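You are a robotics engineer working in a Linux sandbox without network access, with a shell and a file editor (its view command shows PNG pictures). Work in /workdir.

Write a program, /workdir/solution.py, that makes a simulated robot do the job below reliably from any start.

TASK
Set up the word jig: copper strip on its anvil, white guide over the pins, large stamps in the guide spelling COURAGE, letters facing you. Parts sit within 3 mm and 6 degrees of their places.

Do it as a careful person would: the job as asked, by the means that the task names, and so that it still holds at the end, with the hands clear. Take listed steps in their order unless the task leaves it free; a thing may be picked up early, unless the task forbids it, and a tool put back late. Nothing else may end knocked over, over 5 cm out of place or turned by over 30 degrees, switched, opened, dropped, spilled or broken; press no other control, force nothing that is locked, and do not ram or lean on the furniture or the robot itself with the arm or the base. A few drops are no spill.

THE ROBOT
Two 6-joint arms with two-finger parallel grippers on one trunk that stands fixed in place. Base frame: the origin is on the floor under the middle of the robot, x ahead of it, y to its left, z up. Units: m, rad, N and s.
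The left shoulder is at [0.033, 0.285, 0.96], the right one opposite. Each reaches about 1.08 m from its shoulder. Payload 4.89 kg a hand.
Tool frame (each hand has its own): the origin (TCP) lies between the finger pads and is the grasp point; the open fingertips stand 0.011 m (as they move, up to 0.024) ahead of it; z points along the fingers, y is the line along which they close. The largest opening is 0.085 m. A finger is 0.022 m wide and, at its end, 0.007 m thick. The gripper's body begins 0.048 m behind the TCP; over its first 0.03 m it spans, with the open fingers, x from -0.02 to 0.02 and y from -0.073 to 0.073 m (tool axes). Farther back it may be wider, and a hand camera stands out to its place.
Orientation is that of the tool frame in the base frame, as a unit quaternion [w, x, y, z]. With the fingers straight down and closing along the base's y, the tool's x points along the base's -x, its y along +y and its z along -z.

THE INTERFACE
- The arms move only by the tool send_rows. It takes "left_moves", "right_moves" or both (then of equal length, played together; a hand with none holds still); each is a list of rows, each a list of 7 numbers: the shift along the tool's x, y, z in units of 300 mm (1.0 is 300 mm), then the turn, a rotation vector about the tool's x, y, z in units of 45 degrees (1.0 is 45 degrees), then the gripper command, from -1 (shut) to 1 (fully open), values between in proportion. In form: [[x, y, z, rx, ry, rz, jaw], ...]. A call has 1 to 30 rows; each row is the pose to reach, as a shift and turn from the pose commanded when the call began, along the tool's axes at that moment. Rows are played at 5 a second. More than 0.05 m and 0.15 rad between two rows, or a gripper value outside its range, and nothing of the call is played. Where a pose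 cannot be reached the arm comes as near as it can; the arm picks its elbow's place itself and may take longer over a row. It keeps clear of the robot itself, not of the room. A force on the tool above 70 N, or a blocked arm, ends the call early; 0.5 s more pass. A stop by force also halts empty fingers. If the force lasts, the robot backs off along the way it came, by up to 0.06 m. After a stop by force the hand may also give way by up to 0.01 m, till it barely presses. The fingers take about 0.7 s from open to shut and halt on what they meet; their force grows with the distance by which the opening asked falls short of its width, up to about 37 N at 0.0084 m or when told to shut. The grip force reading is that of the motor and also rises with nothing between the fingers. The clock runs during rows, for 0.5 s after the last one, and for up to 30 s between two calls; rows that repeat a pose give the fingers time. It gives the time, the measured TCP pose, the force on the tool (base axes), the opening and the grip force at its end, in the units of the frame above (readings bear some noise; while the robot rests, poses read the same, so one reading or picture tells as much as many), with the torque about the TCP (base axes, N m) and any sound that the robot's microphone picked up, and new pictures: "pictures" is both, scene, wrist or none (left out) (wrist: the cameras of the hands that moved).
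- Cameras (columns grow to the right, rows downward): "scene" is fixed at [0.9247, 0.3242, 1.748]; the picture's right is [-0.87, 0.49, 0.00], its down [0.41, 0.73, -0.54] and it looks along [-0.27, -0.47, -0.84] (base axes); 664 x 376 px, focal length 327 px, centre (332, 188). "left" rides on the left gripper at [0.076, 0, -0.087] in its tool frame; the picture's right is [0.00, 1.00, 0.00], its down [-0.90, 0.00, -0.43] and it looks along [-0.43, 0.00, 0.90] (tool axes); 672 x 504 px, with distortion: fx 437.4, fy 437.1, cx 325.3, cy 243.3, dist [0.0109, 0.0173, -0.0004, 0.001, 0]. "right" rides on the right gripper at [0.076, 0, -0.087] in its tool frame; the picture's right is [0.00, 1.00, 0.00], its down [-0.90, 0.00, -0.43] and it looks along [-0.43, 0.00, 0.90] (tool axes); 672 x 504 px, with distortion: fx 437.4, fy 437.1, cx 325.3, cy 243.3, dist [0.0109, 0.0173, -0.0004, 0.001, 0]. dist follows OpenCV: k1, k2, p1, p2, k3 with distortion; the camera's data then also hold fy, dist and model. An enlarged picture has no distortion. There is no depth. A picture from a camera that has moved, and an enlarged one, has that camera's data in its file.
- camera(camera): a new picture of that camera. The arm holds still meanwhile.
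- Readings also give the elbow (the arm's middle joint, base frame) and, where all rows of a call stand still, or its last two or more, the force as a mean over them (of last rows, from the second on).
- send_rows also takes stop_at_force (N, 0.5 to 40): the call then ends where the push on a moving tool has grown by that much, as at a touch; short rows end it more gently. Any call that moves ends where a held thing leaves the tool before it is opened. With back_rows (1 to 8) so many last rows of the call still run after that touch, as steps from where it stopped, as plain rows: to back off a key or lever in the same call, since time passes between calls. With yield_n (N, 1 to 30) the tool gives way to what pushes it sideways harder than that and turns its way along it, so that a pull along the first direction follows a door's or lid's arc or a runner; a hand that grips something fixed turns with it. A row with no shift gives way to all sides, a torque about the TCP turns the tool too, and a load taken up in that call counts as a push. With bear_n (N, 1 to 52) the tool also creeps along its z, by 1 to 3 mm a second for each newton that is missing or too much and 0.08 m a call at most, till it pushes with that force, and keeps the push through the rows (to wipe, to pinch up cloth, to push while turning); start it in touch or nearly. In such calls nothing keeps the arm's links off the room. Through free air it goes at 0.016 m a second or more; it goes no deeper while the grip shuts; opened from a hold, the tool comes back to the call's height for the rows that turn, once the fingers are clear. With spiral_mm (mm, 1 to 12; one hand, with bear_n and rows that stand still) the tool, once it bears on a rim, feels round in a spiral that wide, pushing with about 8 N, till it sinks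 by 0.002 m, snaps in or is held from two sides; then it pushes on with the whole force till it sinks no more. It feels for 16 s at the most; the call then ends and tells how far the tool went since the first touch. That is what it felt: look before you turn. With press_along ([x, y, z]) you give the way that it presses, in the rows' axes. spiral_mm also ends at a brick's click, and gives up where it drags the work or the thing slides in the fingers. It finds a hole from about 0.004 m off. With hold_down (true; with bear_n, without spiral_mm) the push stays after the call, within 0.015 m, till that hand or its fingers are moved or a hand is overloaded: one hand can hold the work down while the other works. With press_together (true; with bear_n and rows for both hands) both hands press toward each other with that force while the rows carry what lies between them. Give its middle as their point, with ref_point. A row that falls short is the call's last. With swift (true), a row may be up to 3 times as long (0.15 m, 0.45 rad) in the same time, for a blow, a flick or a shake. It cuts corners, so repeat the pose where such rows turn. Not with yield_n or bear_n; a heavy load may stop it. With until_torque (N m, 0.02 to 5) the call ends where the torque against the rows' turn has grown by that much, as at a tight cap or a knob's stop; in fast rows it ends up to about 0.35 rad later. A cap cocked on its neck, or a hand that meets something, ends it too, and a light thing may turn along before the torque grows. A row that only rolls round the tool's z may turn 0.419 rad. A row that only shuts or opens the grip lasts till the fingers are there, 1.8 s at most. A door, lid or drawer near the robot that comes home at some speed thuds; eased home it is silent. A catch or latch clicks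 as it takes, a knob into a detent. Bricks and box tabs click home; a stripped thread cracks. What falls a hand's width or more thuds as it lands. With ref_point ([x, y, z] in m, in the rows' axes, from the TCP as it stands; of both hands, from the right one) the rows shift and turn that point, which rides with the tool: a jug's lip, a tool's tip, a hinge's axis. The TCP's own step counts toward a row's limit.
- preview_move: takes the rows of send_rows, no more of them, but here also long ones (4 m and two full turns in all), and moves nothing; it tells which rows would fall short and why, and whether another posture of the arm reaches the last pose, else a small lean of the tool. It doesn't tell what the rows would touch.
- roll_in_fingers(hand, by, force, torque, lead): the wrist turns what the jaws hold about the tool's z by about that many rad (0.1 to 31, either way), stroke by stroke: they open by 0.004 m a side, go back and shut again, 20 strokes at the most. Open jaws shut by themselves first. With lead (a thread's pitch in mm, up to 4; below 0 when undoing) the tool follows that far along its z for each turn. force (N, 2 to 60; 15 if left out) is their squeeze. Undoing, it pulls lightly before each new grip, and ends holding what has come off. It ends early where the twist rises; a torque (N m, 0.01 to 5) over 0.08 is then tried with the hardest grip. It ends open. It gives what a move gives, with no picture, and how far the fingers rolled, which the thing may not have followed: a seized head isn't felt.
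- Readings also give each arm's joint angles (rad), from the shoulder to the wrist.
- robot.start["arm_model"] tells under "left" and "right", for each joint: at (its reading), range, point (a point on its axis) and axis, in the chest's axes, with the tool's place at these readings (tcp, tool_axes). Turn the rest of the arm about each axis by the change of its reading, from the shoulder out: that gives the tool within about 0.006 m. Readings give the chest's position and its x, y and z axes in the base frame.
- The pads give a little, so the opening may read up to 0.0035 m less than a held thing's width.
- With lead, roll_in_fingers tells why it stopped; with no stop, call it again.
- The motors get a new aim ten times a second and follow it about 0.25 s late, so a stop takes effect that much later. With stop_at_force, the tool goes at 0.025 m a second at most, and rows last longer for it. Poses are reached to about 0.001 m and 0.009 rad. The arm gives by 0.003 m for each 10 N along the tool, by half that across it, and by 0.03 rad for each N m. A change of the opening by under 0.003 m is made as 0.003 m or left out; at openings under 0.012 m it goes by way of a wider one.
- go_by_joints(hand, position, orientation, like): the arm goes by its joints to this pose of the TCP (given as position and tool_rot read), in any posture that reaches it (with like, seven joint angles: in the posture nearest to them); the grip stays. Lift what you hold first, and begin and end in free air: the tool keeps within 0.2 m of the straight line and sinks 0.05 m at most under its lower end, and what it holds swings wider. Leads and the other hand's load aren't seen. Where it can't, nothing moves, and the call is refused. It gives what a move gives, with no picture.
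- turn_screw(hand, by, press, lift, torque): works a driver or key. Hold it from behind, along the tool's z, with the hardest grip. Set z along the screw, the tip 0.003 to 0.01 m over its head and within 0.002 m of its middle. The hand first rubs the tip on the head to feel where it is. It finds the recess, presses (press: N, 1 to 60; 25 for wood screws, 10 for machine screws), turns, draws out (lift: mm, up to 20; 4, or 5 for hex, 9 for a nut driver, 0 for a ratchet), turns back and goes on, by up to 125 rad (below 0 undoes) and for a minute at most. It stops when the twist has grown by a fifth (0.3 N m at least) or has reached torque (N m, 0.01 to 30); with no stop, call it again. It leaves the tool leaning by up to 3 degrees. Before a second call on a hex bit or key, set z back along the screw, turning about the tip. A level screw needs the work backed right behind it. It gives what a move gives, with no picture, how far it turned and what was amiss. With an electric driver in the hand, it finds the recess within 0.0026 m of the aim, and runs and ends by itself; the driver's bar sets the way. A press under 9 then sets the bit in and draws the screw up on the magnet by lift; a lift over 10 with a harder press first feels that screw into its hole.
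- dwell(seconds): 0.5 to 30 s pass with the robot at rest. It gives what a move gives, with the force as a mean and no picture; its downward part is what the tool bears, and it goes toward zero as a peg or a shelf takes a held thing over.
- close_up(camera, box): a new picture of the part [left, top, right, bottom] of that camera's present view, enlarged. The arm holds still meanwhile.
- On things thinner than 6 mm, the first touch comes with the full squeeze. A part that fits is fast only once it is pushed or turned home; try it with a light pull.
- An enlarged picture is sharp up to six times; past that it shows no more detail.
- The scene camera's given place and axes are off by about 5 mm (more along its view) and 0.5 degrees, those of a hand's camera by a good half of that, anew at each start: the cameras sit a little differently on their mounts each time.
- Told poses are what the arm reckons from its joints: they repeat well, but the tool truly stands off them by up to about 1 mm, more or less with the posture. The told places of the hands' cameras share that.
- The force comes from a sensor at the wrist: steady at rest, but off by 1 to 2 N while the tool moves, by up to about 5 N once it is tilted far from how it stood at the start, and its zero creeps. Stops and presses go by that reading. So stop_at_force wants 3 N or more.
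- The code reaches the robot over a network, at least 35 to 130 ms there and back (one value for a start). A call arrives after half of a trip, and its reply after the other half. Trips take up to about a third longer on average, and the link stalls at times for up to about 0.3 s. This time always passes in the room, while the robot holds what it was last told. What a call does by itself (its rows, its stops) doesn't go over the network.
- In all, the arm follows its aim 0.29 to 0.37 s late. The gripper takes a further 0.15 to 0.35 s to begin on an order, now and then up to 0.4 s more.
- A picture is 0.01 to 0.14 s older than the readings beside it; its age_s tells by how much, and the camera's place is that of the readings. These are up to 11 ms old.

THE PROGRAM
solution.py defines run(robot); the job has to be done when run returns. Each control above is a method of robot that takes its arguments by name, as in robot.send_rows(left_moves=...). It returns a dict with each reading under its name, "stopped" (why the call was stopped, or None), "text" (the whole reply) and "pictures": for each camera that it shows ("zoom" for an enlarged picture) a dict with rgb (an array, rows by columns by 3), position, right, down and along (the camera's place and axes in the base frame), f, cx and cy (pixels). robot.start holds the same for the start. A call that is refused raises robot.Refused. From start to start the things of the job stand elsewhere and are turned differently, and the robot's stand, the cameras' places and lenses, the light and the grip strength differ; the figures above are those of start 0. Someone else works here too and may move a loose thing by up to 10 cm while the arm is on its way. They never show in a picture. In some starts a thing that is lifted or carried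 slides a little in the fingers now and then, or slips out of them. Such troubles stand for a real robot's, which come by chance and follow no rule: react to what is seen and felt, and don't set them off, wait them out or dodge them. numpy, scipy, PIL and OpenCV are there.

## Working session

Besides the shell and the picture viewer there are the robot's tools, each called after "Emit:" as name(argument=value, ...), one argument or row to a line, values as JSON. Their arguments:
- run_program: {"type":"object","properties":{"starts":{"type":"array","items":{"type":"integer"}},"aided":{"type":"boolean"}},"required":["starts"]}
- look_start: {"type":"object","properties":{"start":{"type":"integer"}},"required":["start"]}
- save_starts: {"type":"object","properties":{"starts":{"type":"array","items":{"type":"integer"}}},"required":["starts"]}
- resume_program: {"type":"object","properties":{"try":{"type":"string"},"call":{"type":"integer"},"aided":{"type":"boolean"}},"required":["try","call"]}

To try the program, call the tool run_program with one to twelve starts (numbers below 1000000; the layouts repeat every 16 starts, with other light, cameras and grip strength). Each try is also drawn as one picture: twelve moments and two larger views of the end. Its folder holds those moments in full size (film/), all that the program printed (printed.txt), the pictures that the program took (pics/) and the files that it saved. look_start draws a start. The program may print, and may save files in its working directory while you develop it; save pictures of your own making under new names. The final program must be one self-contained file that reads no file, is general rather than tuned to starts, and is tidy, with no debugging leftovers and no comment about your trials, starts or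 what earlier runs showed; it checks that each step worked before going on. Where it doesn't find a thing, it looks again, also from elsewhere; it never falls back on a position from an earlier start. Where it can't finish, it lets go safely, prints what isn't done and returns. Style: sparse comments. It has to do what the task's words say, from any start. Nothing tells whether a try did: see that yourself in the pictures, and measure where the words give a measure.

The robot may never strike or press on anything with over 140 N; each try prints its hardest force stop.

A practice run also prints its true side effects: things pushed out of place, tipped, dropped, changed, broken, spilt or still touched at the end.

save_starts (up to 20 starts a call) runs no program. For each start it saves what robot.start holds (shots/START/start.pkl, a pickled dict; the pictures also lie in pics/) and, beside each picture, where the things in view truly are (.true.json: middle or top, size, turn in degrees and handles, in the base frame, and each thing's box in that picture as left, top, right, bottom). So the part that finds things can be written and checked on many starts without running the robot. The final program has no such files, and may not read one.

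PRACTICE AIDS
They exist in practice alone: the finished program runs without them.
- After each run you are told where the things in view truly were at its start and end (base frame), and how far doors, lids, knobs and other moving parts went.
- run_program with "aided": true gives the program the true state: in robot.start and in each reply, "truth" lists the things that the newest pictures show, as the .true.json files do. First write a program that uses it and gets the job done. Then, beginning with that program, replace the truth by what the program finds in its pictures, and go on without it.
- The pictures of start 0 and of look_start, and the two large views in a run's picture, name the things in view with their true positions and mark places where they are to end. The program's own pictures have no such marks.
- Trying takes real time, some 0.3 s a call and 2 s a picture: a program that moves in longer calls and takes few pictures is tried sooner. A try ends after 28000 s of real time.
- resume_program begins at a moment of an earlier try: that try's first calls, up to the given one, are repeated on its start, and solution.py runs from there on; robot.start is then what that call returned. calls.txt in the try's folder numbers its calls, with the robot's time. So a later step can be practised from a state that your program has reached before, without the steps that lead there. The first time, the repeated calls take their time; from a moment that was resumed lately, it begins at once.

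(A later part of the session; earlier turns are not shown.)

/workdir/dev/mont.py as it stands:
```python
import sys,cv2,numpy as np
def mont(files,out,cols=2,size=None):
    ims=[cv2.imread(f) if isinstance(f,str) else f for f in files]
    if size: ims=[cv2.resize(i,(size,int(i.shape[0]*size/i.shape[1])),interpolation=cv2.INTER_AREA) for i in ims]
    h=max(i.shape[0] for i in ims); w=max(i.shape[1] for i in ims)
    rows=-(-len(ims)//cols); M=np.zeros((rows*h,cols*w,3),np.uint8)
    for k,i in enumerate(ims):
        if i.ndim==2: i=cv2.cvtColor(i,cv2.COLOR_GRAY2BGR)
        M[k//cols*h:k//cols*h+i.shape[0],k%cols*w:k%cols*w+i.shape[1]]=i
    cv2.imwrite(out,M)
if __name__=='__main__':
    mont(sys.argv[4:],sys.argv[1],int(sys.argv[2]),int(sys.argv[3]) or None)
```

```bash
cd /workdir && cat src/d_job.py
```

```text
# ---------------------------------------------------------------- the job

LANE = 50 * MM  # parts travel this far beside the jig's centre line
SINKS = {STRIP: 3 * MM, GUIDE: 18 * MM, STAMP: 13 * MM}  # this near to its seat, a part is guided home
OTHER_LIES = {
    STRIP: [shift(y=y * MM) @ turn(Y * roll * DEG) for y in (0, -8, 8) for roll in (0, -35, 35)],
    GUIDE: [shift(y=y * MM) @ turn(Y * roll * DEG) for y in (0, -18, 18) for roll in (0, -25, 25, -90, 90)],
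    STAMP: [turn(X * end * DEG) @ turn(Z * roll * DEG) for end in (0, 180) for roll in (0, 30, 60)],
}


def corners(shape, T):
    return apply(T, CORNERS * shape.half)


def offset(part, seat):
    """How far the part's worst corner is from where the seat has it."""
    turns = QUARTERS[:1] if part.shape is STAMP else QUARTERS[::2]
    return min(np.linalg.norm(corners(part.shape, part.T) - corners(part.shape, seat @ Q), axis=1).max() for Q in turns)


class Job:
    def __init__(self, robot):
        self.robot = robot
        self.arms = [Arm(robot, side) for side in ("right", "left")]
        self.table = Body(TABLE, shift(0.75, 0, TABLE_HEIGHT + BOARD.half[2]))
        self.board, self.jig = Body(BOARD), Body(JIG)
        self.fixed, self.parts = [], []
        self.setbacks = 0
        self.chance = np.random.default_rng(0)

    # ------------------------------------------------------------ what is known

    def known(self, without=None):
        return [body for body in self.fixed + self.parts if body is not without and not body.in_hand]

    def obstacles(self, without=None):
        return Obstacles([self.table, *self.known(without)])

    def part(self, shape, letter=None):
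        return next((part for part in self.parts if part.shape is shape and part.letter == letter), None)

    def seat(self, shape):
        return self.jig.T @ (STRIP_SEAT if shape is STRIP else GUIDE_SEAT)

    def seated(self, shape):
        return self.part(shape) is not None and offset(self.part(shape), self.seat(shape)) < 2.7 * MM

    def word_seats(self):
        guide = self.seat(GUIDE)
        guide[:2, 3] = self.part(GUIDE).T[:2, 3]
        return [guide @ seat for seat in STAMP_SEATS]

    def rack_seats(self):
        return [self.board.T @ seat for seat in RACK_SEATS]

    def stamp_in(self, seat):
        return next((part for part in self.known() if part.shape is STAMP and gap(part.T, seat)[0] < 7 * MM
                     and part.T[2, 2] > 0.98), None)

    def fallen_stamps(self):
        seats = self.rack_seats() + (self.word_seats() if self.seated(GUIDE) else [])
        standing = [self.stamp_in(seat) for seat in seats]
        return [part for part in self.parts if part.shape is STAMP and part not in standing]

    def lacks(self, shape):
        if shape is not STAMP:
            return self.part(shape) is None
        unread = [stamp for stamp in self.fallen_stamps() if stamp.letter is None]
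        return sum(self.part(STAMP, letter) is None for letter in WORD) > len(unread)

    def undone(self):
        left = [f"the {shape.name}" for shape in (STRIP, GUIDE) if not self.seated(shape)]
        for index, letter in enumerate(WORD):
            stamp = self.part(STAMP, letter)
            if not (stamp and self.seated(GUIDE) and offset(stamp, self.word_seats()[index]) < 3 * MM):
                left.append(letter)
        return left

    # ------------------------------------------------------------ getting about

    def route(self, arm, start, target, margin, lowest=0.0):
        """Both ends of a move, raised just enough for the way between them to be clear."""
        obstacles = self.obstacles()
        moving = [Body(hand_shape(max(arm.opening, arm.asked)))] + ([arm.held] if arm.held else [])
        for level in np.arange(max(min(start[2, 3], target[2, 3]), lowest), 1.3, 4 * MM):
            ends = [shift(z=max(level - T[2, 3], 0)) @ T for T in (start, target)]
            way = itertools.chain(ends, arm.line(*ends, 8 * MM))
            if all(obstacles.gaps(body.shape, T @ body.T).min() > margin for T in way for body in moving):
                return ends
        raise Trouble("there is no clear way")

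    def travel(self, arm, target, opening):
        """Moves an empty hand, over everything, with the other arm out of the way."""
        for other in self.arms:
            if other is not arm and not other.is_at(other.parking, 0.01):
                self.park(other)
        self.fly(arm, target, opening)

    def park(self, arm):
        self.fly(arm, arm.parking, WIDE_OPEN)

    def fly(self, arm, target, opening):
        lowest = self.table.T[2, 3] + 0.13 if gap(arm.T, target)[0] > 0.03 else 0
        arm.move(shift(z=max(lowest - arm.T[2, 3], 0)) @ arm.T, 0.015)
        arm.asked = opening
        start, end = self.route(arm, arm.T, target, 15 * MM, lowest)
        arm.move(start)
        arm.move(end)
        arm.move(target, 0.015)
        if abs(arm.opening - opening) > 3 * MM:
            arm.play([arm.T] * 4)

    def carry(self, arm, goal):
        """Brings the held part to a clear height above that pose."""
        start, end = self.route(arm, arm.T, goal @ inv(arm.held.T), 7 * MM)
        if not arm.feel(start, 25):
            raise Trouble(f"the {arm.held.shape.name} doesn't come free")
        arm.move(end, 0.02)

    # ------------------------------------------------------------ looking

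    def look(self, arm, zoom_on=None):
        """A picture whose pose is corrected by the fixed things in it."""
        view = arm.view()
        if self.fixed:
            marks = self.fixed + ([self.part(GUIDE)] if self.seated(GUIDE) else [])
            fit([view], marks, {view: looseness(0.8, 0.1)}, self.parts, 1.5 * MM)
            arm.error = inv(view.told) @ view.T
        if zoom_on is None:
            return view
        pixels = view.project(apply(inv(view.T @ view.mount.T), zoom_on))
        middle, half = (pixels.min(0) + pixels.max(0)) / 2, np.ptp(pixels, axis=0) / 2 + 20
        half = np.clip(max(half / (4, 3)), 20, 84) * np.array([4, 3])
        middle = np.clip(middle, half, (672, 504) - half)
        close = arm.view([*middle - half, *middle + half])
        close.T = view.T
        return close

    def arm_for(self, point):
        return self.arms[int(point[1] > 0.02)]

    def look_at(self, arm, point, yaw, distance, tilt=0, zoom_on=None):
        outward = unit((point - arm.points[0]) * (1, 1, 0))
        aimed = turn(Z * yaw * DEG) @ turn(-Y * tilt * DEG) @ DOWN
        for lean, extra in itertools.product((0, 12, 24, 36), (0, 0.05)):
            T = (shift(*point) @ turn(np.cross(outward, Z) * lean * DEG) @ aimed
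                 @ shift(*-apply(arm.mount.T, Z * (distance + extra))))
            if np.isfinite(arm.strain(T)) and self.obstacles().gaps(hand_shape(WIDE_OPEN), T).min() > 0.02:
                self.travel(arm, T, WIDE_OPEN)
                return [self.look(arm, zoom_on)]
        return []

    def look_over(self, arm, point, yaws=(0, 85)):
        return [view for yaw in yaws for view in self.look_at(arm, point, -arm.sign * yaw, 0.33)]

    def find_bench(self):
        """Finds the board and the jig and calibrates the hands' cameras; returns the pictures."""
        for arm in self.arms:
            self.park(arm)
        picture = self.robot.camera(camera="scene")["pictures"]["scene"]
        views = [View(picture, camera_pose(picture), Frame())]
        for yaws in ((0, 85), (-25, 55), (30, 110)):
            top = self.table.T[2, 3] + BOARD.half[2]
            rough = search_flat(views, BOARD, np.eye(4), top, (0.75, 0), (0.3, 0.45), 4 * MM)[0][1]
            views = []
            for arm in self.arms:
                own = self.look_over(arm, apply(rough, np.array([-0.01, 0.13 * arm.sign, 0])), yaws)
                arm.calibrate(own)
                views += own
            if self.fit_bench(views, rough):
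                self.table.T = shift(*self.board.T[:3, 3])
                self.fixed = [self.board, self.jig]
                return views
        raise Trouble("the jig can't be found")

    def fit_bench(self, views, rough):
        board, jig = self.board, self.jig
        T = search_flat(views, BOARD, np.eye(4), rough[2, 3] + BOARD.half[2], rough[:2, 3], (0.1, 0.1), 4 * MM)[0][1]
        guesses = [T @ Q @ shift(z=z * MM) for Q in QUARTERS[::2] for z in (-8, 0, 8)]
        best_fit(views, board, guesses, looseness(5, (0, 0, 2)), [], 4 * MM)
        rise = BOARD.half[2] + JIG.half[2]
        top = board.T[2, 3] + rise + JIG.half[2]
        T = search_flat(views, JIG, np.eye(4), top, board.T[:2, 3], (0.1, 0.2), 2 * MM)[0][1]
        best_fit(views, jig, [T], looseness((3, 3, 0), (0, 0, 2)), [board])
        free = {board: looseness(2, (0, 0, 1)), jig: looseness((2, 2, 0), (0, 0, 1))}
        free |= {view: looseness(0.6, 0.1) for view in views} | {arm.mount: looseness(0.5, 0.2) for arm in self.arms}
        for _ in range(2):
            fit(views, [board, jig], free, priors={view: view.told for view in views})
            jig.T[2, 3] = board.T[2, 3] + rise
        return support(views, board, [jig]) > 0.45 and support(views, jig, [board]) > 0.4

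    def confirm(self, views, part):
        """Refits a part; if the pictures show that it is gone, it is forgotten."""
        others = self.known(part)
        if sum(len(view.visible_edges(part, others)) for view in views) < 50:
            return True
        before, old = part.T, support(views, part, others)
        steps = (0, -18, 18, -36, 36) if part.shape is GUIDE else (0, -3, 3)
        score = best_fit(views, part, [before @ shift(y=y * MM) for y in steps], looseness(1.5, 2), others, 2 * MM)
        if score < old + 0.03:
            part.T = before
        if score < 0.42:
            self.parts.remove(part)
        elif part.shape is STAMP:
            read_stamp(views, part, others)
        return part in self.parts

    def inspect(self, seats):
        """Reads which stamps stand in a row of holes."""
        points = np.concatenate([corners(STAMP, seat) for seat in seats])
        middle = points.mean(0) + Z * 0.02
        views = [view for yaw in (-35, 35)
                 for view in self.look_at(self.arm_for(middle), middle, yaw, 0.22, 18, points)]
        if not views:
            return
        before = [self.stamp_in(seat) for seat in seats]
        stamps = [stamp or Body(STAMP, seat) for stamp, seat in zip(before, seats)]
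        self.parts = [part for part in self.parts if part not in before]
        others = self.known() + [stamp for stamp in before if stamp]
        for stamp in stamps:
            score = best_fit(views, stamp, [stamp.T], looseness((1, 1, 1), 2), others, 1.5 * MM)
            stamp.letter = None
            read_stamp(views, stamp, others)
            if score > (0.35 if stamp.letter else 0.55):
                self.parts.append(stamp)

    def find(self, shape, views, middle, span):
        """Searches the pictures for a loose part and takes a closer look at what they offer."""
        others, floor = self.known(), self.table.T[2, 3] - BOARD.half[2]
        offers = search_tilted(views, shape, floor, middle, span, others)
        for base in (8 * MM, 19 * MM) if shape is not STAMP else ():
            top = floor + base + 2 * shape.half[2]
            offers += search_flat(views, shape, np.eye(4), top, middle, span, 2 * MM, others)[:2]
        ranked = []
        for score, T in offers:
            part = Body(shape)
            score = min(score, 0.8) * best_fit(views, part, [T @ L for L in OTHER_LIES[shape]],
                                               looseness(5, 10), others, 4 * MM)
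            if self.obstacles().gaps(shape, part.T).min() > -5 * MM:
                ranked.append((score, part))
        for score, part in sorted(ranked, key=lambda offer: -offer[0])[:2]:
            if score < 0.12:
                break
            point, arm = part.T[:3, 3], self.arm_for(part.T[:3, 3])
            self.parts.append(part)
            close = [view for yaw in (-25, 75) for view in
                     self.look_at(arm, point, -arm.sign * yaw, 0.24, zoom_on=corners(shape, part.T))]
            self.parts.pop()
            score = best_fit(close, part, [part.T @ L for L in OTHER_LIES[shape]], looseness(3, 8), others)
            if score > 0.5 and self.obstacles().gaps(shape, part.T).min() > -3 * MM:
                self.parts.append(part)
                return True
        return False

    def take_stock(self, views, middle, span):
        """Brings what is known about the parts in this area up to date."""
        for part in [part for part in self.parts if part.shape is not STAMP] + self.fallen_stamps():
            self.confirm(views, part)
        for shape in (GUIDE, STRIP):
            if self.lacks(shape):
                self.find(shape, views, middle, span)
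        rows = [self.rack_seats()[:4], self.rack_seats()[4:]] + ([self.word_seats()] if self.seated(GUIDE) else [])
        for seats in rows:
            if any((np.abs(seat[:2, 3] - middle) < span).all() for seat in seats):
                self.inspect(seats)
        while self.lacks(STAMP) and self.find(STAMP, views, middle, span):
            pass

    def look_round(self, point):
        """Looks about this point and, while a part is missing, over the whole bench."""
        point = np.array([*point[:2], self.board.T[2, 3]])
        self.take_stock(self.look_over(self.arm_for(point), point, (-30, 35, 100)), point[:2], (0.13, 0.13))
        for ahead, yaws in ((0.0, (-20, 45, 100)), (0.08, (0, 70, 130))):
            if any(map(self.lacks, (STRIP, GUIDE, STAMP))):
                views = [view for arm in self.arms for view in
                         self.look_over(arm, apply(self.board.T, np.array([ahead, 0.16 * arm.sign, 0])), yaws)]
                self.take_stock(views, self.board.T[:2, 3], (0.22, 0.36))

    # ------------------------------------------------------------ handling

    def plan(self, part, goals):
        """The arm, grip and goal, of (cost, pose) pairs, that suit best; None if nothing does."""
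        around, including = self.obstacles(part), self.obstacles()
        strains, best, choice = {}, np.inf, None

        def strain(arm, T):
            key = arm.side, np.rint(T[:3] * (20, 20, 20, 25)).astype(int).tobytes()
            if key not in strains:
                strains[key] = arm.strain(T) + self.setbacks * self.chance.random() / 2
            return strains[key]

        for grip in sorted(grips(part), key=lambda grip: grip.cost):
            T = part.T @ grip.T
            ways = [(grip.cost + cost + strain(arm, T) + strain(arm, goal @ grip.T), arm, goal)
                    for arm in self.arms if grip.cost + strain(arm, T) < best for cost, goal in goals]
            ways = sorted((way for way in ways if way[0] < best), key=lambda way: way[0])
            if not ways:
                continue
            taking = (including.crowding(grip.opening, T) + around.crowding(grip.width, T)
                      + including.crowding(grip.opening, part.T @ shift(*grip.approach / 2) @ grip.T))
            for cost, arm, goal in ways:
                if cost + taking < best:
                    cost += taking + sum(around.crowding(grip.width + room, goal @ grip.T) for room in (0, 9 * MM))
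                    if cost < best:
                        best, choice = cost, (arm, grip, goal)
        return choice

    def pick(self, arm, part, grip):
        """False if a last look shows the part in a place that wants a new plan."""
        name, before = part.shape.name, part.T
        self.travel(arm, part.T @ shift(*grip.approach) @ grip.T, grip.opening)
        if not self.confirm([self.look(arm)], part):
            raise Trouble(f"the {name} is no longer where it was")
        distance, angle = gap(before, part.T)
        if distance > 3 * MM or angle > 5 * DEG:
            return False
        arm.move(part.T @ shift(*grip.approach) @ grip.T)
        arm.feel(part.T @ shift(*-unit(grip.approach) * 2 * MM * grip.touch) @ grip.T, 4 if grip.touch else 8)
        if not arm.is_at(part.T @ grip.T, 3 * MM):
            raise Trouble(f"something is in the way of the fingers at the {name}")
        slack = (inv(arm.T) @ part.T @ grip.T)[:3, 3]
        arm.set_opening(0)
        if not -3.6 * MM < arm.opening - grip.width < 2 * MM:
            raise Trouble(f"the fingers didn't close on the {name}")
        part.T, part.in_hand, arm.held = shift(slack[0], 0, slack[2]) @ inv(grip.T), True, part
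        return True

    def refit_held(self, arm):
        """Measures how the part sits in the fingers, where it may have slid or turned."""
        part, view = arm.held, self.look(arm)
        clamped = np.abs(part.T[1, :3]).round()
        pad = shift(z=fingertip(arm.opening) - 6 * MM)
        guesses = [shift(x * MM, 0, z * MM) @ pad @ turn(Y * angle * DEG) @ inv(pad) @ part.T
                   for x, z in ((0, 0), (0, 6), (0, -6), (7, 0), (-7, 0)) for angle in (0, -8, 8, -18, 18)]
        if part.shape is GUIDE:
            guesses += [part.T @ shift(y=y * MM) for y in (-18, 18)]
        before = part.T
        loose = looseness(3 - 2.6 * clamped, 0.5 + 3.5 * clamped)
        if best_fit([view], part, guesses, loose, self.known(), 2 * MM, before) < 0.35:
            part.T = before
        return view

    def place(self, arm, goal):
        part = arm.held
        here = arm.T @ part.T
        across = self.jig.T[:3, 0]
        lane = self.jig.T[:3, 3] @ across + np.copysign(LANE, (here - self.jig.T)[:3, 3] @ across + 0.03)

        def in_lane(T):
            return shift(*across * (lane - T[:3, 3] @ across)) @ T

        if gap(in_lane(here), in_lane(goal))[0] > 0.07:
            self.carry(arm, in_lane(here))
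        for nudge in np.array([0, 0, 2.5, -2.5, 5, -5]) * MM:
            tool = goal @ inv(part.T)
            self.carry(arm, in_lane(self.route(arm, tool, tool, 7 * MM)[0] @ part.T))
            view = self.refit_held(arm)
            if part.shape is GUIDE and gap(goal, self.seat(GUIDE))[0] < MM:
                if not (self.confirm([view], self.part(STRIP)) and self.seated(STRIP)):
                    raise Trouble("the strip has left the anvil")
            if not self.can_place(arm, goal):
                raise Trouble(f"the {part.shape.name} has slid too far in the fingers")
            target = shift(*nudge * unit(np.cross(tool[:3, 1], Z))) @ goal
            self.carry(arm, target)
            arm.feel(shift(z=-3 * MM) @ target @ inv(part.T), 8)
            if (arm.T @ part.T - goal)[2, 3] < SINKS[part.shape]:
                self.let_go(arm)
                part.T = goal
                return
        raise Trouble(f"the {part.shape.name} doesn't go into its place")

    def can_place(self, arm, goal):
        tool = shift(z=SINKS[arm.held.shape] / 2) @ goal @ inv(arm.held.T)
        return np.isfinite(arm.strain(tool) + self.obstacles().crowding(arm.opening + 3 * MM, tool))

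    def let_go(self, arm):
        part, arm.held = arm.held, None
        if part:
            part.T, part.in_hand = arm.T @ part.T, False
        if arm.asked == 0:
            arm.set_opening(max(arm.opening, 5 * MM) + 9 * MM)
        arm.feel(shift(z=0.032) @ arm.T, 20)

    def transfer(self, part, goals):
        """Moves a part to one of the goals and looks at it there; False if there is no way to."""
        choice = self.plan(part, goals)
        if choice is None:
            return False
        arm, grip, goal = choice
        if self.pick(arm, part, grip):
            self.place(arm, goal)
            if not self.confirm([self.look(arm)], part):
                raise Trouble(f"the {part.shape.name} isn't where it was put")
        return True

    def free_holes(self, near):
        seats = [seat for seat in self.rack_seats() if not self.stamp_in(seat)]
        return sorted(seats, key=lambda seat: gap(seat, near)[0])

    def free_spots(self, shape, near):
        """Poses in which a part may lie flat on the board with room around it, nearest first."""
        height = BOARD.half[2] + np.abs(shape.lying[2, :3]) @ shape.half
        spots = [self.board.T @ shift(x * MM, y * MM, height) @ turn(Z * yaw * DEG) @ shape.lying
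                 for x in (-45, 10, 55) for y in range(-200, 201, 50) for yaw in range(0, 360, 45)]
        obstacles = Obstacles([body for body in self.known() if gap(body.T, near)[0] > 0])
        roomy = [T for T in spots if obstacles.gaps(shape, T)[1:].min() > 14 * MM
                 and (np.abs(corners(shape, inv(self.board.T) @ T)[:, :2]) < BOARD.half[:2]).all()]
        return sorted(roomy, key=lambda T: gap(T, near)[0])

    def put_in_rack(self, stamp):
        """Stands a stamp in a free hole, by way of a better place on the board if it must."""
        upright = [seat @ Q for seat in self.free_holes(stamp.T)[:3] for Q in QUARTERS]
        goals = [(gap(T, stamp.T)[0] + (0.5 * gap(T, self.jig.T)[1] if stamp.letter else 0), T) for T in upright]
        if stamp not in self.fallen_stamps():
            goals = [(cost, T) for cost, T in goals if gap(T, stamp.T)[1] > 1 or gap(T, self.jig.T)[1] < 1]
        if not self.transfer(stamp, goals):
            here, handy = stamp.T, []
            for stamp.T in self.free_spots(STAMP, here)[:60]:
                if len(handy) < 3 and stamp.T[0, 2] < 0.1 and self.plan(stamp, goals[:4]):
                    handy.append(stamp.T)
            stamp.T = here
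            if not self.transfer(stamp, [(0, T @ Q) for T in handy for Q in QUARTERS]):
                raise Trouble("there is no way to take a stamp")
        for seats in (self.rack_seats()[:4], self.rack_seats()[4:]):
            if stamp in map(self.stamp_in, seats):
                self.inspect(seats)

    def put_on_jig(self, shape):
        if not self.transfer(self.part(shape), [(0, self.seat(shape) @ Q) for Q in QUARTERS[::2]]):
            raise Trouble(f"there is no way to take the {shape.name}")

    def guide_is_in_the_way(self):
        guide, strip = self.part(GUIDE), self.part(STRIP)
        places = [self.seat(STRIP)] + ([strip.T] if strip else [])
        return guide and any(Obstacles([guide]).gaps(STRIP, shift(z=z) @ T).min() < 3 * MM
                             for T in places for z in (0, 0.02, 0.04))

    def step(self):
        if not self.seated(STRIP) and self.guide_is_in_the_way():
            guide = self.part(GUIDE)
            if not self.transfer(guide, [(0, T) for T in self.free_spots(GUIDE, guide.T)[:4]]):
                raise Trouble("the guide can't be moved off the strip")
            return
        for shape in (STRIP, GUIDE):
            if self.lacks(shape):
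                raise Trouble(f"the {shape.name} isn't in sight")
            if not self.seated(shape):
                return self.put_on_jig(shape)
        letter = self.undone()[0]
        stamp, seat = self.part(STAMP, letter), self.word_seats()[WORD.index(letter)]
        strays = self.fallen_stamps() + [other for other in [self.stamp_in(seat)] if other not in (None, stamp)]
        if strays:
            self.put_in_rack(strays[0])
        elif stamp is None:
            raise Trouble(f"the stamp {letter} isn't in sight")
        elif not self.transfer(stamp, [(0, seat)]):
            self.put_in_rack(stamp)

    def empty_hands(self):
        """Sets down what a hand still holds, opens the fingers and draws back."""
        for arm in self.arms:
            if arm.held:
                here = arm.T @ arm.held.T
                holes = [seat @ Q for seat in self.free_holes(here) for Q in QUARTERS] if arm.held.shape is STAMP else []
                goals = sorted(holes, key=lambda T: round(gap(T, here)[1])) + self.free_spots(arm.held.shape, here)
                goal = next((T for T in goals if self.can_place(arm, T)), None)
                with contextlib.suppress(Trouble):
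                    if goal is not None:
                        self.place(arm, goal)
            with contextlib.suppress(Trouble):
                if arm.held:
                    arm.feel(shift(z=self.table.T[2, 3] - arm.T[2, 3]) @ arm.T, 5)
            if arm.asked == 0:
                self.let_go(arm)
        self.parts = [part for part in self.parts if not part.in_hand]

    def work(self):
        self.take_stock(self.find_bench(), self.board.T[:2, 3], (0.22, 0.36))
        site = None
        for _ in range(45):
            try:
                if site is not None:
                    self.look_round(site)
                site, left = None, len(self.undone())
                self.step()
                if len(self.undone()) < left:
                    self.setbacks = 0
                if not self.undone():
                    self.inspect(self.word_seats())
                    if not self.undone():
                        return
            except Trouble as trouble:
                print(f"Setback: {trouble}.")
                self.setbacks += 1
                site = min((arm.T[:3, 3] for arm in self.arms), key=lambda p: np.linalg.norm(p - self.jig.T[:3, 3]))
                self.empty_hands()
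                if self.setbacks > 7:
                    return


def run(robot):
    job = Job(robot)
    try:
        job.work()
    except (Trouble, robot.Refused) as trouble:
        print(f"Stopped: {trouble}.")
        job.empty_hands()
    for arm in job.arms:
        with contextlib.suppress(Trouble):
            job.park(arm)
    left = job.undone()
    print(f"Not in place: {', '.join(left)}." if left else f"The jig is set up for {WORD}.")
```

```bash
cd /workdir && cat dev/harness.py dev/build.sh dev/lib.py; ls runs runs/008_start1; cat runs/008_start1/log.txt | head -150
```

```text
# ======== DEV HARNESS
import pickle, time as _time, traceback
INJECT = __INJECT__
_S = dict(truth=[], time=0.0, pics=0, dumps=[], job=None, lifts=0, calls=0)
_LOG = open('log.txt', 'w')
np.set_printoptions(suppress=True, linewidth=200, precision=1, legacy='1.25')
def log(*a): print(f"[{_S['time']:.0f} c{_S['calls']} p{_S['pics']}]", *a, file=_LOG, flush=True)
_NAMES = {'strip': ('copper strip',), 'guide': ('stamp guide',), 'stamp': ('large letter stamp', 'spare letter stamp'), 'jig': ('word jig',)}
def _err(shape, T):
    c = [o for o in _S['truth'] if o['name'] in _NAMES.get(shape.name, ())]
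    d = twist(T); mine = f"{(d[:3]/MM).round(0)} r{(d[3:]/DEG).round(0)}"
    if not c: return mine
    o = min(c, key=lambda o: np.linalg.norm(T[:3, 3] - o['centre']))
    return f"{mine} err{((T[:3,3]-o['centre'])/MM).round(1)} true yaw {o['yaw']} tilt {o['tilt']}"
class _Robot:
    def __init__(s, r): s._r = r; s.start = r.start; s.Refused = r.Refused
    def __getattr__(s, n):
        f = getattr(s._r, n)
        def g(**k):
            r = f(**k); _S['calls'] += 1
            _S['time'] = r.get('time', _S['time'])
            if r.get('pictures'):
                _S['pics'] += 1
                if 'truth' in r: _S['truth'] = r['truth']
            if r.get('stopped') and 'as was asked' not in r['stopped']: log('STOPPED', r['stopped'])
            if n == 'send_rows' and ('short' in r['text'] or 'reach' in r['text']): log('TEXT', r['text'][:300])
            return r
        return g
def _snap(b): return dict(shape=b.shape.name, T=b.T.copy(), in_hand=b.in_hand, letter=b.letter)
def _vsnap(v): return dict(pic=getattr(v, 'pic', None), T=v.T.copy(), told=v.told, mount=v.mount.T.copy(), opening=getattr(v, 'opening', None), f=v.f, centre=v.centre)
def _dump(tag, views, body, **k):
    j = _S['job']; _S['dumps'].append(dict(tag=tag, views=[_vsnap(v) for v in views], body=body, known=[_snap(b) for b in j.fixed + j.parts], truth=_S['truth'], calls=_S['calls'], **k))
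def _wrap(cls, name):
    def deco(f):
        old = getattr(cls, name); setattr(cls, name, lambda *a, **k: f(old, *a, **k))
    return deco
@_wrap(Arm, 'view')
def _(old, arm, *a):
    v = old(arm, *a); v.pic = _S['pics']; v.opening = arm.opening; return v
@_wrap(Job, 'find_bench')
def _(old, j):
    _S['job'] = j; v = old(j)
    log('bench', _err(JIG, j.jig.T @ shift(z=0.0255)), 'support', round(support(v, j.board, [j.jig]), 2), round(support(v, j.jig, [j.board]), 2), [(twist(inv(a.told_mount) @ a.mount.T) / np.repeat([MM, DEG], 3)) for a in j.arms]); return v
@_wrap(Job, 'confirm')
def _(old, j, views, part):
    b = _snap(part); n = sum(len(v.visible_edges(part, j.known(part))) for v in views); s0 = support(views, part, j.known(part)); r = old(j, views, part)
    _dump('confirm', views, b, after=_snap(part))
    log(' confirm', part.shape.name, part.letter or '', r, f"n{n} s{s0:.2f}>{support(views, part, j.known(part)):.2f}", 'moved', (twist(inv(b['T']) @ part.T) / np.repeat([MM, DEG], 3)), _err(part.shape, part.T), 'viewerr', twist(inv(views[0].told) @ views[0].T)[:3] / MM); return r
@_wrap(Job, 'inspect')
def _(old, j, seats):
    _S['reads'] = []; old(j, seats)
    log('inspect', ' '.join(_S['reads']), '=>', [(s.letter, round(twist(inv(t) @ s.T)[5] / DEG), round(offset(s, t) / MM, 1)) if s else None for s, t in ((j.stamp_in(t), t) for t in seats)])
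_read = read_stamp
def read_stamp(views, stamp, others):
    b = _snap(stamp); r = _read(views, stamp, others); _dump('read', views, b, after=_snap(stamp), score=r)
    _S.setdefault('reads', []).append(f"{stamp.letter}:{r or 0:.2f}/s{support(views, stamp, others):.2f}"); return r
@_wrap(Job, 'find')
def _(old, j, shape, views, middle, span):
    _dump('find', views, None, shape=shape.name, middle=middle, span=span); t = _time.time(); r = old(j, shape, views, middle, span)
    log('find', shape.name, r, _err(shape, j.parts[-1].T) if r else '', f"{_time.time()-t:.0f}s"); return r
_best = best_fit
def best_fit(views, body, guesses, loose, others, spread=3 * MM, prior=None):
    r = _best(views, body, guesses, loose, others, spread, prior); _S['score'] = r
    if spread == 3 * MM and body.shape.name in ('stamp', 'strip', 'guide'):
        _dump('close', views, dict(_snap(body), T=guesses[0]), after=_snap(body), score=r); log('  close', body.shape.name, round(r, 2), _err(body.shape, body.T))
    return r
@_wrap(Job, 'plan')
def _(old, j, part, goals):
    t = _time.time(); r = old(j, part, goals)
    if r:
        arm, g, goal = r; T = part.T @ g.T
        log('plan', part.shape.name, part.letter or '', arm.side, f"cost {g.cost:.1f} open {g.opening/MM:.0f} depth {np.linalg.norm(g.approach)/MM-12:.0f} z", (T[:3, 2] * 100).round(), 'cam', (T[:3, 0] * 100).round(), 'tip', (inv(part.T) @ T @ shift(z=fingertip(g.width)))[:3, 3] / MM, 'goal', (goal[:3, 3] / MM).round(), f"{_time.time()-t:.1f}s")
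    else: log('plan', part.shape.name, 'none', f"{_time.time()-t:.1f}s")
    return r
@_wrap(Job, 'refit_held')
def _(old, j, arm):
    b = _snap(arm.held); v = old(j, arm); _dump('held', [v], b, after=_snap(arm.held), tool=arm.T)
    log(' held', arm.held.shape.name, f"s{_S['score']:.2f} w{arm.opening/MM:.1f} moved", twist(inv(b['T']) @ arm.held.T) / np.repeat([MM, DEG], 3), _err(arm.held.shape, arm.T @ arm.held.T), 'viewerr', twist(arm.error)[:3] / MM); return v
@_wrap(Arm, 'feel')
def _(old, arm, target, force):
    r = old(arm, target, force)
    if not r: log('  felt', force, 'short by', (arm.T - target)[:3, 3] / MM)
    return r
@_wrap(Job, 'pick')
def _(old, j, arm, part, grip):
    r = old(j, arm, part, grip)
    if r:
        _S['lifts'] += 1; _S['dist'] = 0
        _S['drop_at'] = INJECT(_S['seed'], _S['lifts'], part) if INJECT else None
    return r
@_wrap(Arm, 'play')
def _(old, arm, poses, **k):
    if arm.held and _S.get('drop_at') is not None:
        last = arm.T
        for i, T in enumerate(poses):
            _S['dist'] += gap(last, T)[0]; last = T
            if _S['dist'] > _S['drop_at']:
                _S['drop_at'] = None; log('INJECTED DROP', arm.held.shape.name)
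                if i: old(arm, poses[:i], **k)
                held, arm.held = arm.held, None
                arm.asked = arm.opening + 0.006; old(arm, poses[i:i + 1] + [poses[min(i + 1, len(poses) - 1)]] * 3); arm.asked = 0; old(arm, [arm.T] * 4); arm.held = held
                return old(arm, poses[i + 1:] or [arm.T], **k)
    return old(arm, poses, **k)
_run = run
def run(robot):
    _S['truth'] = robot.start.get('truth', []); _S['seed'] = int(robot.start['pictures']['left']['rgb'].astype(np.int64).sum() % 100000); t = _time.time()
    import builtins
    globals()['print'] = lambda *a, **k: (builtins.print(*a, **k), k or builtins.print(f"[{_S['time']:.0f} c{_S['calls']}] >>>", *a, file=_LOG, flush=True))
    try: _run(_Robot(robot))
    except Exception: print(traceback.format_exc()[-900:])
    finally:
        log('end', f"{_time.time()-t:.0f}s real, cpu {_time.process_time():.0f}"); pickle.dump(_S['dumps'], open('dumps.pkl', 'wb'))
#!/bin/bash
# build.sh [final | inject-expression]
cd /workdir; cat src/[a-d]_*.py > solution.py
if [ "$1" != final ]; then python - "$1" <<'P'
import sys
open('solution.py','a').write(open('dev/harness.py').read().replace('__INJECT__',sys.argv[1] or 'None'))
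P
fi
python -m py_compile solution.py && wc -l solution.py
import sys,glob,pickle,json,time
sys.path.insert(0,'/workdir/dev')
from mont import mont
for _f in sorted(glob.glob('/workdir/src/[a-d]_*.py')): exec(compile(open(_f).read(),_f,'exec'))
np.set_printoptions(suppress=True,linewidth=200,precision=2,legacy="1.25")
def cam_pose(p): return pose(p['position'],Rotation.from_matrix(np.array([p['right'],p['down'],p['along']]).T).as_matrix())
def overlay(view,bodies,others=(),scale=1,text=None,box=None):
    im=view.rgb.astype(np.uint8)[...,::-1].copy()
    if scale!=1: im=cv2.resize(im,None,fx=scale,fy=scale,interpolation=cv2.INTER_CUBIC)
    for b in bodies:
        s=view.visible_edges(b,[*bodies,*others])
        if not len(s): continue
        T=view.from_body(b); px=(view.project(apply(T,s[:,0]))+0.5)*scale-0.5; ok=view.match_edges(T,s,0.5*MM)[3]
        for (u,v),o in zip(px,ok): cv2.circle(im,(int(u*16),int(v*16)),12,(0,255,0) if o>0.4 else (0,0,255),-1,cv2.LINE_AA,4)
    if box: im=im[box[1]*scale:box[3]*scale,box[0]*scale:box[2]*scale].copy()
    if text: cv2.putText(im,text,(5,20),0,0.6,(255,0,255),2)
    return im
def mmdeg(T):
    d=twist(T); return np.r_[d[:3]/MM,d[3:]/DEG].round(2)
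def load7(s):
    out=[o for o in pickle.load(open(f'/workdir/runs/007_start{s}/out.pkl','rb')) if o['tag']!='test']
    mounts={}; views=[]
    for o in out:
        o['pic']['rgb']=cv2.imdecode(o['pic']['rgb'],1)
        T=pose(o['p'],o['R']); told=inv(T)@cam_pose(o['pic'])
        m=mounts.setdefault(o['side'],Frame(told)); m.told=getattr(m,'told',told)
        v=View(o['pic'],cam_pose(o['pic'])@inv(m.told),m,Body(hand_shape(o['w']),in_hand=True)); v.tag=o['tag']; v.side=o['side']; v.truth=o['truth']; views.append(v)
    return views,mounts
def truth_of(truth,name):
    return [o for o in truth if o['name']==name]
def bench(J):
    x,y=J[:2]
    return [Body(BOARD,shift(x+0.04,y,0.8045)),Body(JIG,shift(x,y,0.817))]
runs:
002_start1
003_start8
004_start8
005_start8
006_start1
006_start10
006_start11
006_start12
006_start13
006_start14
006_start15
006_start24
006_start3
006_start6
006_start7
006_start9
007_start0
007_start1
007_start2
007_start4
007_start5
007_start8
008_start1

runs/008_start1:
calls.txt
dumps.pkl
film
film.png
log.txt
pics
printed.txt
solution.py
[31 c16 p5] bench [796.  50. 844.] r[ 0.  0. -0.] err[0.8 0.3 2. ] true yaw -90.0 tilt 0 support 0.63 0.59 [array([-0.2,  0.3, -2.7,  0. , -0.2, -0. ]), array([ 0.3, -0.2, -2.9, -0.1,  0.2, -0.3])]
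[54 c24 p9]   close guide 0.82 [896.  50. 823.] r[ 0.  0. -0.] err[0.9 0.  2.4] true yaw -90.0 tilt 0
[54 c24 p9] find guide True [896.  50. 823.] r[ 0.  0. -0.] err[0.9 0.  2.4] true yaw -90.0 tilt 0 25s
[76 c34 p13]   close strip 0.94 [ 790. -158.  824.] r[-0.  4. -0.] err[0.2 0.3 2.2] true yaw -90.0 tilt 0
[76 c34 p13] find strip True [ 790. -158.  824.] r[-0.  4. -0.] err[0.2 0.3 2.2] true yaw -90.0 tilt 0 20s
[86 c42 p17] inspect U:0.90/s0.83 R:0.91/s0.83 O:0.92/s0.79 None:0.63/s0.78 => [('U', 0, 0.6), ('R', 0, 0.5), ('O', -1, 0.8), (None, -1, 0.8)]
[101 c52 p21] inspect G:0.92/s0.80 E:0.93/s0.76 C:0.91/s0.74 A:0.92/s0.71 => [('G', 0, 1.1), ('E', 0, 1.0), ('C', 0, 0.9), ('A', -1, 1.2)]
[101 c52 p21] plan strip  right cost 2.9 open 31 depth 7 z [ -7.  17. -98.] cam [ -1. -99. -17.] tip [ 0.   0.  -4.1] goal [796.  50. 839.] 0.5s
[112 c57 p22]  confirm strip  True n154 s0.71>0.91 moved [ 0.3 -1.9 -1.1  0.6 -0.1  0.1] [ 790. -160.  823.] r[ 0.  4. -0.] err[ 0.4 -1.6  1. ] true yaw -90.0 tilt 0 viewerr [ 1.1  0.2 -1.7]
[126 c65 p23]  held strip s0.88 w12.8 moved [ 0.1  0.2 -1.   0.6 -0.   0.1] [847.  52. 863.] r[ 1. -0.  0.] err[1.2 0.1 1. ] true yaw -90.0 tilt 5 viewerr [-0.3 -0.9 -2.1]
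[134 c70 p24]  confirm strip  True n122 s0.88>0.88 moved [0. 0. 0. 0. 0. 0.] [796.  50. 839.] r[ 0.  0. -0.] err[0.8 0.3 1.5] true yaw -90.0 tilt 0 viewerr [ 0.2 -0.4 -2.6]
[134 c70 p24] plan guide  left cost 0.6 open 48 depth 18 z [ -0. -34. -94.] cam [ -0.  94. -34.] tip [-0.  -0.  -2.2] goal [796.  50. 858.] 1.6s
[151 c77 p25]  confirm guide  True n260 s0.69>0.80 moved [ 0.2  0.2 -0.4 -0.  -0.2 -0. ] [896.  50. 823.] r[-0. -0. -0.] err[1.1 0.2 1.9] true yaw -90.0 tilt 0 viewerr [-0.6  0.8 -1.7]
[160 c83 p26]  held guide s0.79 w29.9 moved [ 0.1 -0.6 -0.3 -0.   0.   0. ] [845.  50. 899.] r[0. 0. 0.] err[0.2 0.1 2. ] true yaw -90.0 tilt 1 viewerr [-0.5  0.4 -2.3]
[160 c83 p26]  confirm strip  True n122 s0.82>0.82 moved [0. 0. 0. 0. 0. 0.] [796.  50. 839.] r[ 0.  0. -0.] err[0.8 0.3 1.5] true yaw -90.0 tilt 0 viewerr [-0.5  0.4 -2.3]
[165 c85 p26]   felt 8 short by [ 0.1 -0.5  3.6]
[170 c88 p27]  confirm guide  True n252 s0.80>0.80 moved [0. 0. 0. 0. 0. 0.] [796.  50. 858.] r[ 0.  0. -0.] err[0.8 0.3 1.5] true yaw -90.0 tilt 0 viewerr [-0.2  0.3 -2. ]
[170 c88 p27] plan stamp C left cost 0.8 open 28 depth 18 z [   0.   -0. -100.] cam [  1. 100.  -0.] tip [ 0.  -4.5 19.5] goal [796. 104. 878.] 1.9s
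[176 c92 p28]  confirm stamp C True n98 s0.42>0.65 moved [ 1.2 -0.2  0.3  1.3 -1.3  0.7] [881. 274. 848.] r[ 1. -2.  0.] err[1.4 0.2 2.1] true yaw -90.0 tilt 0 viewerr [-1.   0.4 -2.1]
[188 c99 p29]  held stamp s0.55 w10.0 moved [-0.2 -1.9 -1.4 -0.8  0.2  0.1] [846. 103. 917.] r[-1.  0. -0.] err[ 0.7 -0.6  0. ] true yaw -90.0 tilt 2 viewerr [ 0.4  0.2 -2.2]
[198 c105 p30]  confirm stamp C True n88 s0.53>0.60 moved [ 0.8  2.   0.2  1.8 -1.3  0.2] [797. 106. 878.] r[ 2. -1.  0.] err[0.6 2.3 2.2] true yaw -90.0 tilt 0 viewerr [ 0.1 -0.4 -1.8]
[198 c105 p30] plan stamp C left cost 0.8 open 28 depth 18 z [   2.    3. -100.] cam [-100.   -0.   -2.] tip [ 0.  -0.  19.5] goal [796. 104. 878.] 0.8s
[206 c109 p31]  confirm stamp C True n88 s0.23>0.57 moved [-0.2 -1.  -0.8 -0.   0.7  0.6] [796. 105. 877.] r[ 2. -1.  1.] err[0.4 1.3 1.3] true yaw -90.0 tilt 0 viewerr [-0.   0.3 -1.2]
[216 c115 p32]  held stamp s0.65 w10.0 moved [-0.5 -0.3 -6.  -0.3 -6.9  0. ] [846. 104. 913.] r[-0. -7.  0.] err[ 0.9  0.  -4. ] true yaw -90.0 tilt 1 viewerr [-0.5  0.2 -1.9]
[221 c118 p32]   felt 8 short by [ 0.8  0.4 26.9]
[224 c121 p33]  held stamp s0.65 w10.0 moved [ 0.6  0.2 -1.2  0.1  0.1 -0. ] [846. 105. 917.] r[ 0. -0.  0.] err[ 0.9  0.  -5.2] true yaw -90.0 tilt 8 viewerr [-0.3  0.2 -2.2]
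[229 c124 p33]   felt 8 short by [-0.3  0.  26.1]
[233 c127 p34]  held stamp s0.66 w10.0 moved [-0.2  0.1 -1.1  0.1  0.9 -0. ] [846. 105. 916.] r[ 0.  1. -0.] err[ 0.9  0.3 -6. ] true yaw -90.0 tilt 9 viewerr [-0.   0.3 -2.4]
[238 c130 p34]   felt 8 short by [ 0.6 -0.1 10.4]
[243 c133 p35]  confirm stamp C True n88 s0.41>0.56 moved [-0.9  1.1 -0.2  1.6 -0.9  0.1] [795. 105. 878.] r[ 2. -1.  0.] err[-0.1  1.3  1.8] true yaw -90.0 tilt 0 viewerr [-0.7  0.5 -2.2]
[243 c133 p35] plan stamp O right cost 1.1 open 28 depth 18 z [  1.  50. -87.] cam [ -1. -87. -50.] tip [ 0.  0. 25.] goal [796.  86. 878.] 2.2s
[256 c138 p36]  confirm stamp O True n54 s0.53>0.69 moved [ 0.4 -1.8  0.5 -2.3 -0.   0.7] [ 881. -144.  849.] r[-2. -0.  0.] err[ 0.9 -2.3  3.1] true yaw -90.0 tilt 0 viewerr [-1.4 -0.6 -1.4]
[268 c145 p37]  held stamp s0.68 w10.0 moved [-0.3  3.3  0.4  4.7  0.1 -0. ] [846.  90. 919.] r[5. 0. 0.] err[0.6 1.5 3.3] true yaw -90.0 tilt 3 viewerr [-1.5 -0.9 -1.3]
[278 c150 p38]  confirm stamp O True n88 s0.67>0.70 moved [ 0.3 -0.5 -0.3 -1.1 -0.2 -0.2] [796.  86. 878.] r[-1. -0. -0.] err[0.  0.8 1.7] true yaw -90.0 tilt 0 viewerr [-1.4 -0.1 -1.8]
[278 c150 p38] plan stamp U right cost 1.0 open 28 depth 18 z [  0.  34. -94.] cam [  0. -94. -34.] tip [ 0.  -2.3 23.3] goal [796.  68. 878.] 2.1s
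[284 c153 p39]  confirm stamp U True n98 s0.64>0.74 moved [ 0.2  2.1 -0.9 -0.2  0.  -0. ] [ 881. -204.  847.] r[-0. -0.  0.] err[0.7 1.6 1.1] true yaw -90.0 tilt 0 viewerr [-0.7 -0.3 -2.3]
[297 c160 p40]  held stamp s0.71 w10.0 moved [-0.2  1.4  0.2 -0.5  0.3 -0. ] [846.  70. 918.] r[-1.  0.  0.] err[-0.1  3.4 -0.3] true yaw -90.0 tilt 1 viewerr [-1.1 -0.4 -1.7]
[302 c162 p40]   felt 8 short by [0.3 0.4 8.8]
[306 c165 p41]  confirm stamp U True n88 s0.53>0.64 moved [-0.6  0.6  1.1 -0.6  0.6 -0.4] [795.  69. 879.] r[-1.  1. -0.] err[0.2 0.8 3.1] true yaw -90.0 tilt 0 viewerr [-1.3 -0.2 -1.8]
[306 c165 p41] plan stamp R right cost 1.0 open 28 depth 18 z [  0.  34. -94.] cam [  0. -94. -34.] tip [-0.  -2.2 23.3] goal [796.  50. 878.] 2.2s
[312 c168 p42]  confirm stamp R True n98 s0.64>0.74 moved [ 0.2  2.4 -1.  -0.7  0.1 -0.1] [ 881. -172.  847.] r[-1. -0. -0.] err[0.7 1.9 1.1] true yaw -90.0 tilt 0 viewerr [-1.4 -0.4 -1.8]
[325 c175 p43]  held stamp s0.68 w10.0 moved [-0.1  1.4  2.8 -4.5  0.2 -0. ] [846.  52. 920.] r[-5.  0. -0.] err[0.4 4.  3.3] true yaw -90.0 tilt 0 viewerr [-1.4 -0.4 -1.8]
[329 c177 p43]   felt 8 short by [ 0.4  0.4 18.1]
[333 c180 p44]  held stamp s0.70 w10.0 moved [ 0.  -1.  -4.5 -0.9  0.2 -0. ] [845.  48. 913.] r[-1. -0.  0.] err[ 0.4  2.1 -0.9] true yaw -90.0 tilt 5 viewerr [-1.2 -0.3 -1.7]
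[338 c183 p44]   felt 8 short by [-0.2 -0.5 14.3]
[343 c186 p45]  confirm stamp R True n88 s0.71>0.71 moved [0. 0. 0. 0. 0. 0.] [796.  50. 878.] r[ 0.  0. -0.] err[-0.2  0.3  2. ] true yaw -90.0 tilt 0 viewerr [-1.1  0.3 -2. ]
[343 c186 p45] plan stamp A left cost 0.9 open 28 depth 18 z [  0. -18. -98.] cam [  2.  98. -18.] tip [ 0.  -6.7 21.4] goal [796.  32. 878.] 2.1s
[356 c191 p46]  confirm stamp A True n100 s0.40>0.74 moved [ 0.7 -1.8 -1.2 -1.4  0.   0.3] [881. 304. 847.] r[-2. -0. -1.] err[ 0.6 -1.8  1. ] true yaw -90.0 tilt 0 viewerr [-0.5  0.3 -2.1]
[369 c198 p47]  held stamp s0.65 w10.0 moved [-0.2 -0.1 -0.5  0.7  0.5  0. ] [846.  32. 918.] r[0. 0. 0.] err[ 0.6 -2.   0.6] true yaw -90.0 tilt 1 viewerr [ 0.   0.2 -2.1]
[378 c203 p48]  confirm stamp A True n45 s0.65>0.65 moved [0. 0. 0. 0. 0. 0.] [796.  32. 878.] r[ 0.  0. -0.] err[-0.2  0.3  2. ] true yaw -90.0 tilt 0 viewerr [-0.6 -0.1 -1.8]
[378 c203 p48] plan stamp G left cost 0.9 open 28 depth 18 z [  0. -17. -99.] cam [ -1.  99. -17.] tip [ 0.  -6.8 21.4] goal [796.  14. 878.] 1.7s
[384 c207 p49]  confirm stamp G True n82 s0.54>0.61 moved [ 0.3 -1.8 -1.4 -1.4 -0.1  0. ] [881. 209. 846.] r[-1. -0.  0.] err[ 0.9 -1.1  0.2] true yaw -90.0 tilt 0 viewerr [ 0.5  0.4 -2.6]
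[396 c214 p50]  held stamp s0.65 w10.0 moved [-0.1  0.2 -0.6  4.1  0.2  0. ] [846.  14. 918.] r[4. 0. 0.] err[ 0.9 -2.1 -1.1] true yaw -90.0 tilt 1 viewerr [-0.6  0.4 -2.2]
[401 c216 p50]   felt 8 short by [ 0.2 -0.4  9.3]
[405 c219 p51]  confirm stamp G True n44 s0.62>0.62 moved [0. 0. 0. 0. 0. 0.] [796.  14. 878.] r[ 0.  0. -0.] err[ 0.7 -0.7  2. ] true yaw -90.0 tilt 0 viewerr [-0.9 -0.1 -1.8]
[405 c219 p51] plan stamp E left cost 0.9 open 28 depth 18 z [  1. -17. -99.] cam [ -0.  99. -17.] tip [ 0.  -6.7 21.4] goal [796.  -4. 878.] 1.4s
[410 c222 p52]  confirm stamp E True n98 s0.57>0.71 moved [ 0.4 -1.6 -0.7 -1.  -0.1  0.1] [881. 241. 847.] r[-1. -0.  0.] err[ 0.8 -1.   0.8] true yaw -90.0 tilt 0 viewerr [ 0.8  0.6 -2.4]
[423 c229 p53]  held stamp s0.70 w10.0 moved [ 0.1  0.6 -0.5  1.   0.1 -0. ] [845.  -4. 916.] r[ 1. -0. -0.] err[ 0.1 -2.4  0.2] true yaw -91.0 tilt 1 viewerr [-0.5  0.5 -2.2]
[434 c235 p54]  confirm stamp E True n44 s0.45>0.45 moved [0. 0. 0. 0. 0. 0.] [796.  -4. 878.] r[ 0.  0. -0.] err[ 0.7 -0.7  2. ] true yaw -90.0 tilt 1 viewerr [-0.9  0.  -1.7]
[441 c242 p58] inspect C:0.94/s0.72 O:0.95/s0.68 U:0.94/s0.69 R:0.95/s0.71 A:0.94/s0.71 G:0.94/s0.67 E:0.94/s0.73 => [('C', -1, 0.5), ('O', -1, 1.2), ('U', -1, 0.9), ('R', 0, 1.5), ('A', 1, 1.6), ('G', 1, 1.2), ('E', 1, 1.8)]
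[447 c244] >>> The jig is set up for COURAGE.
[447 c244 p58] end 415s real, cpu 48
```

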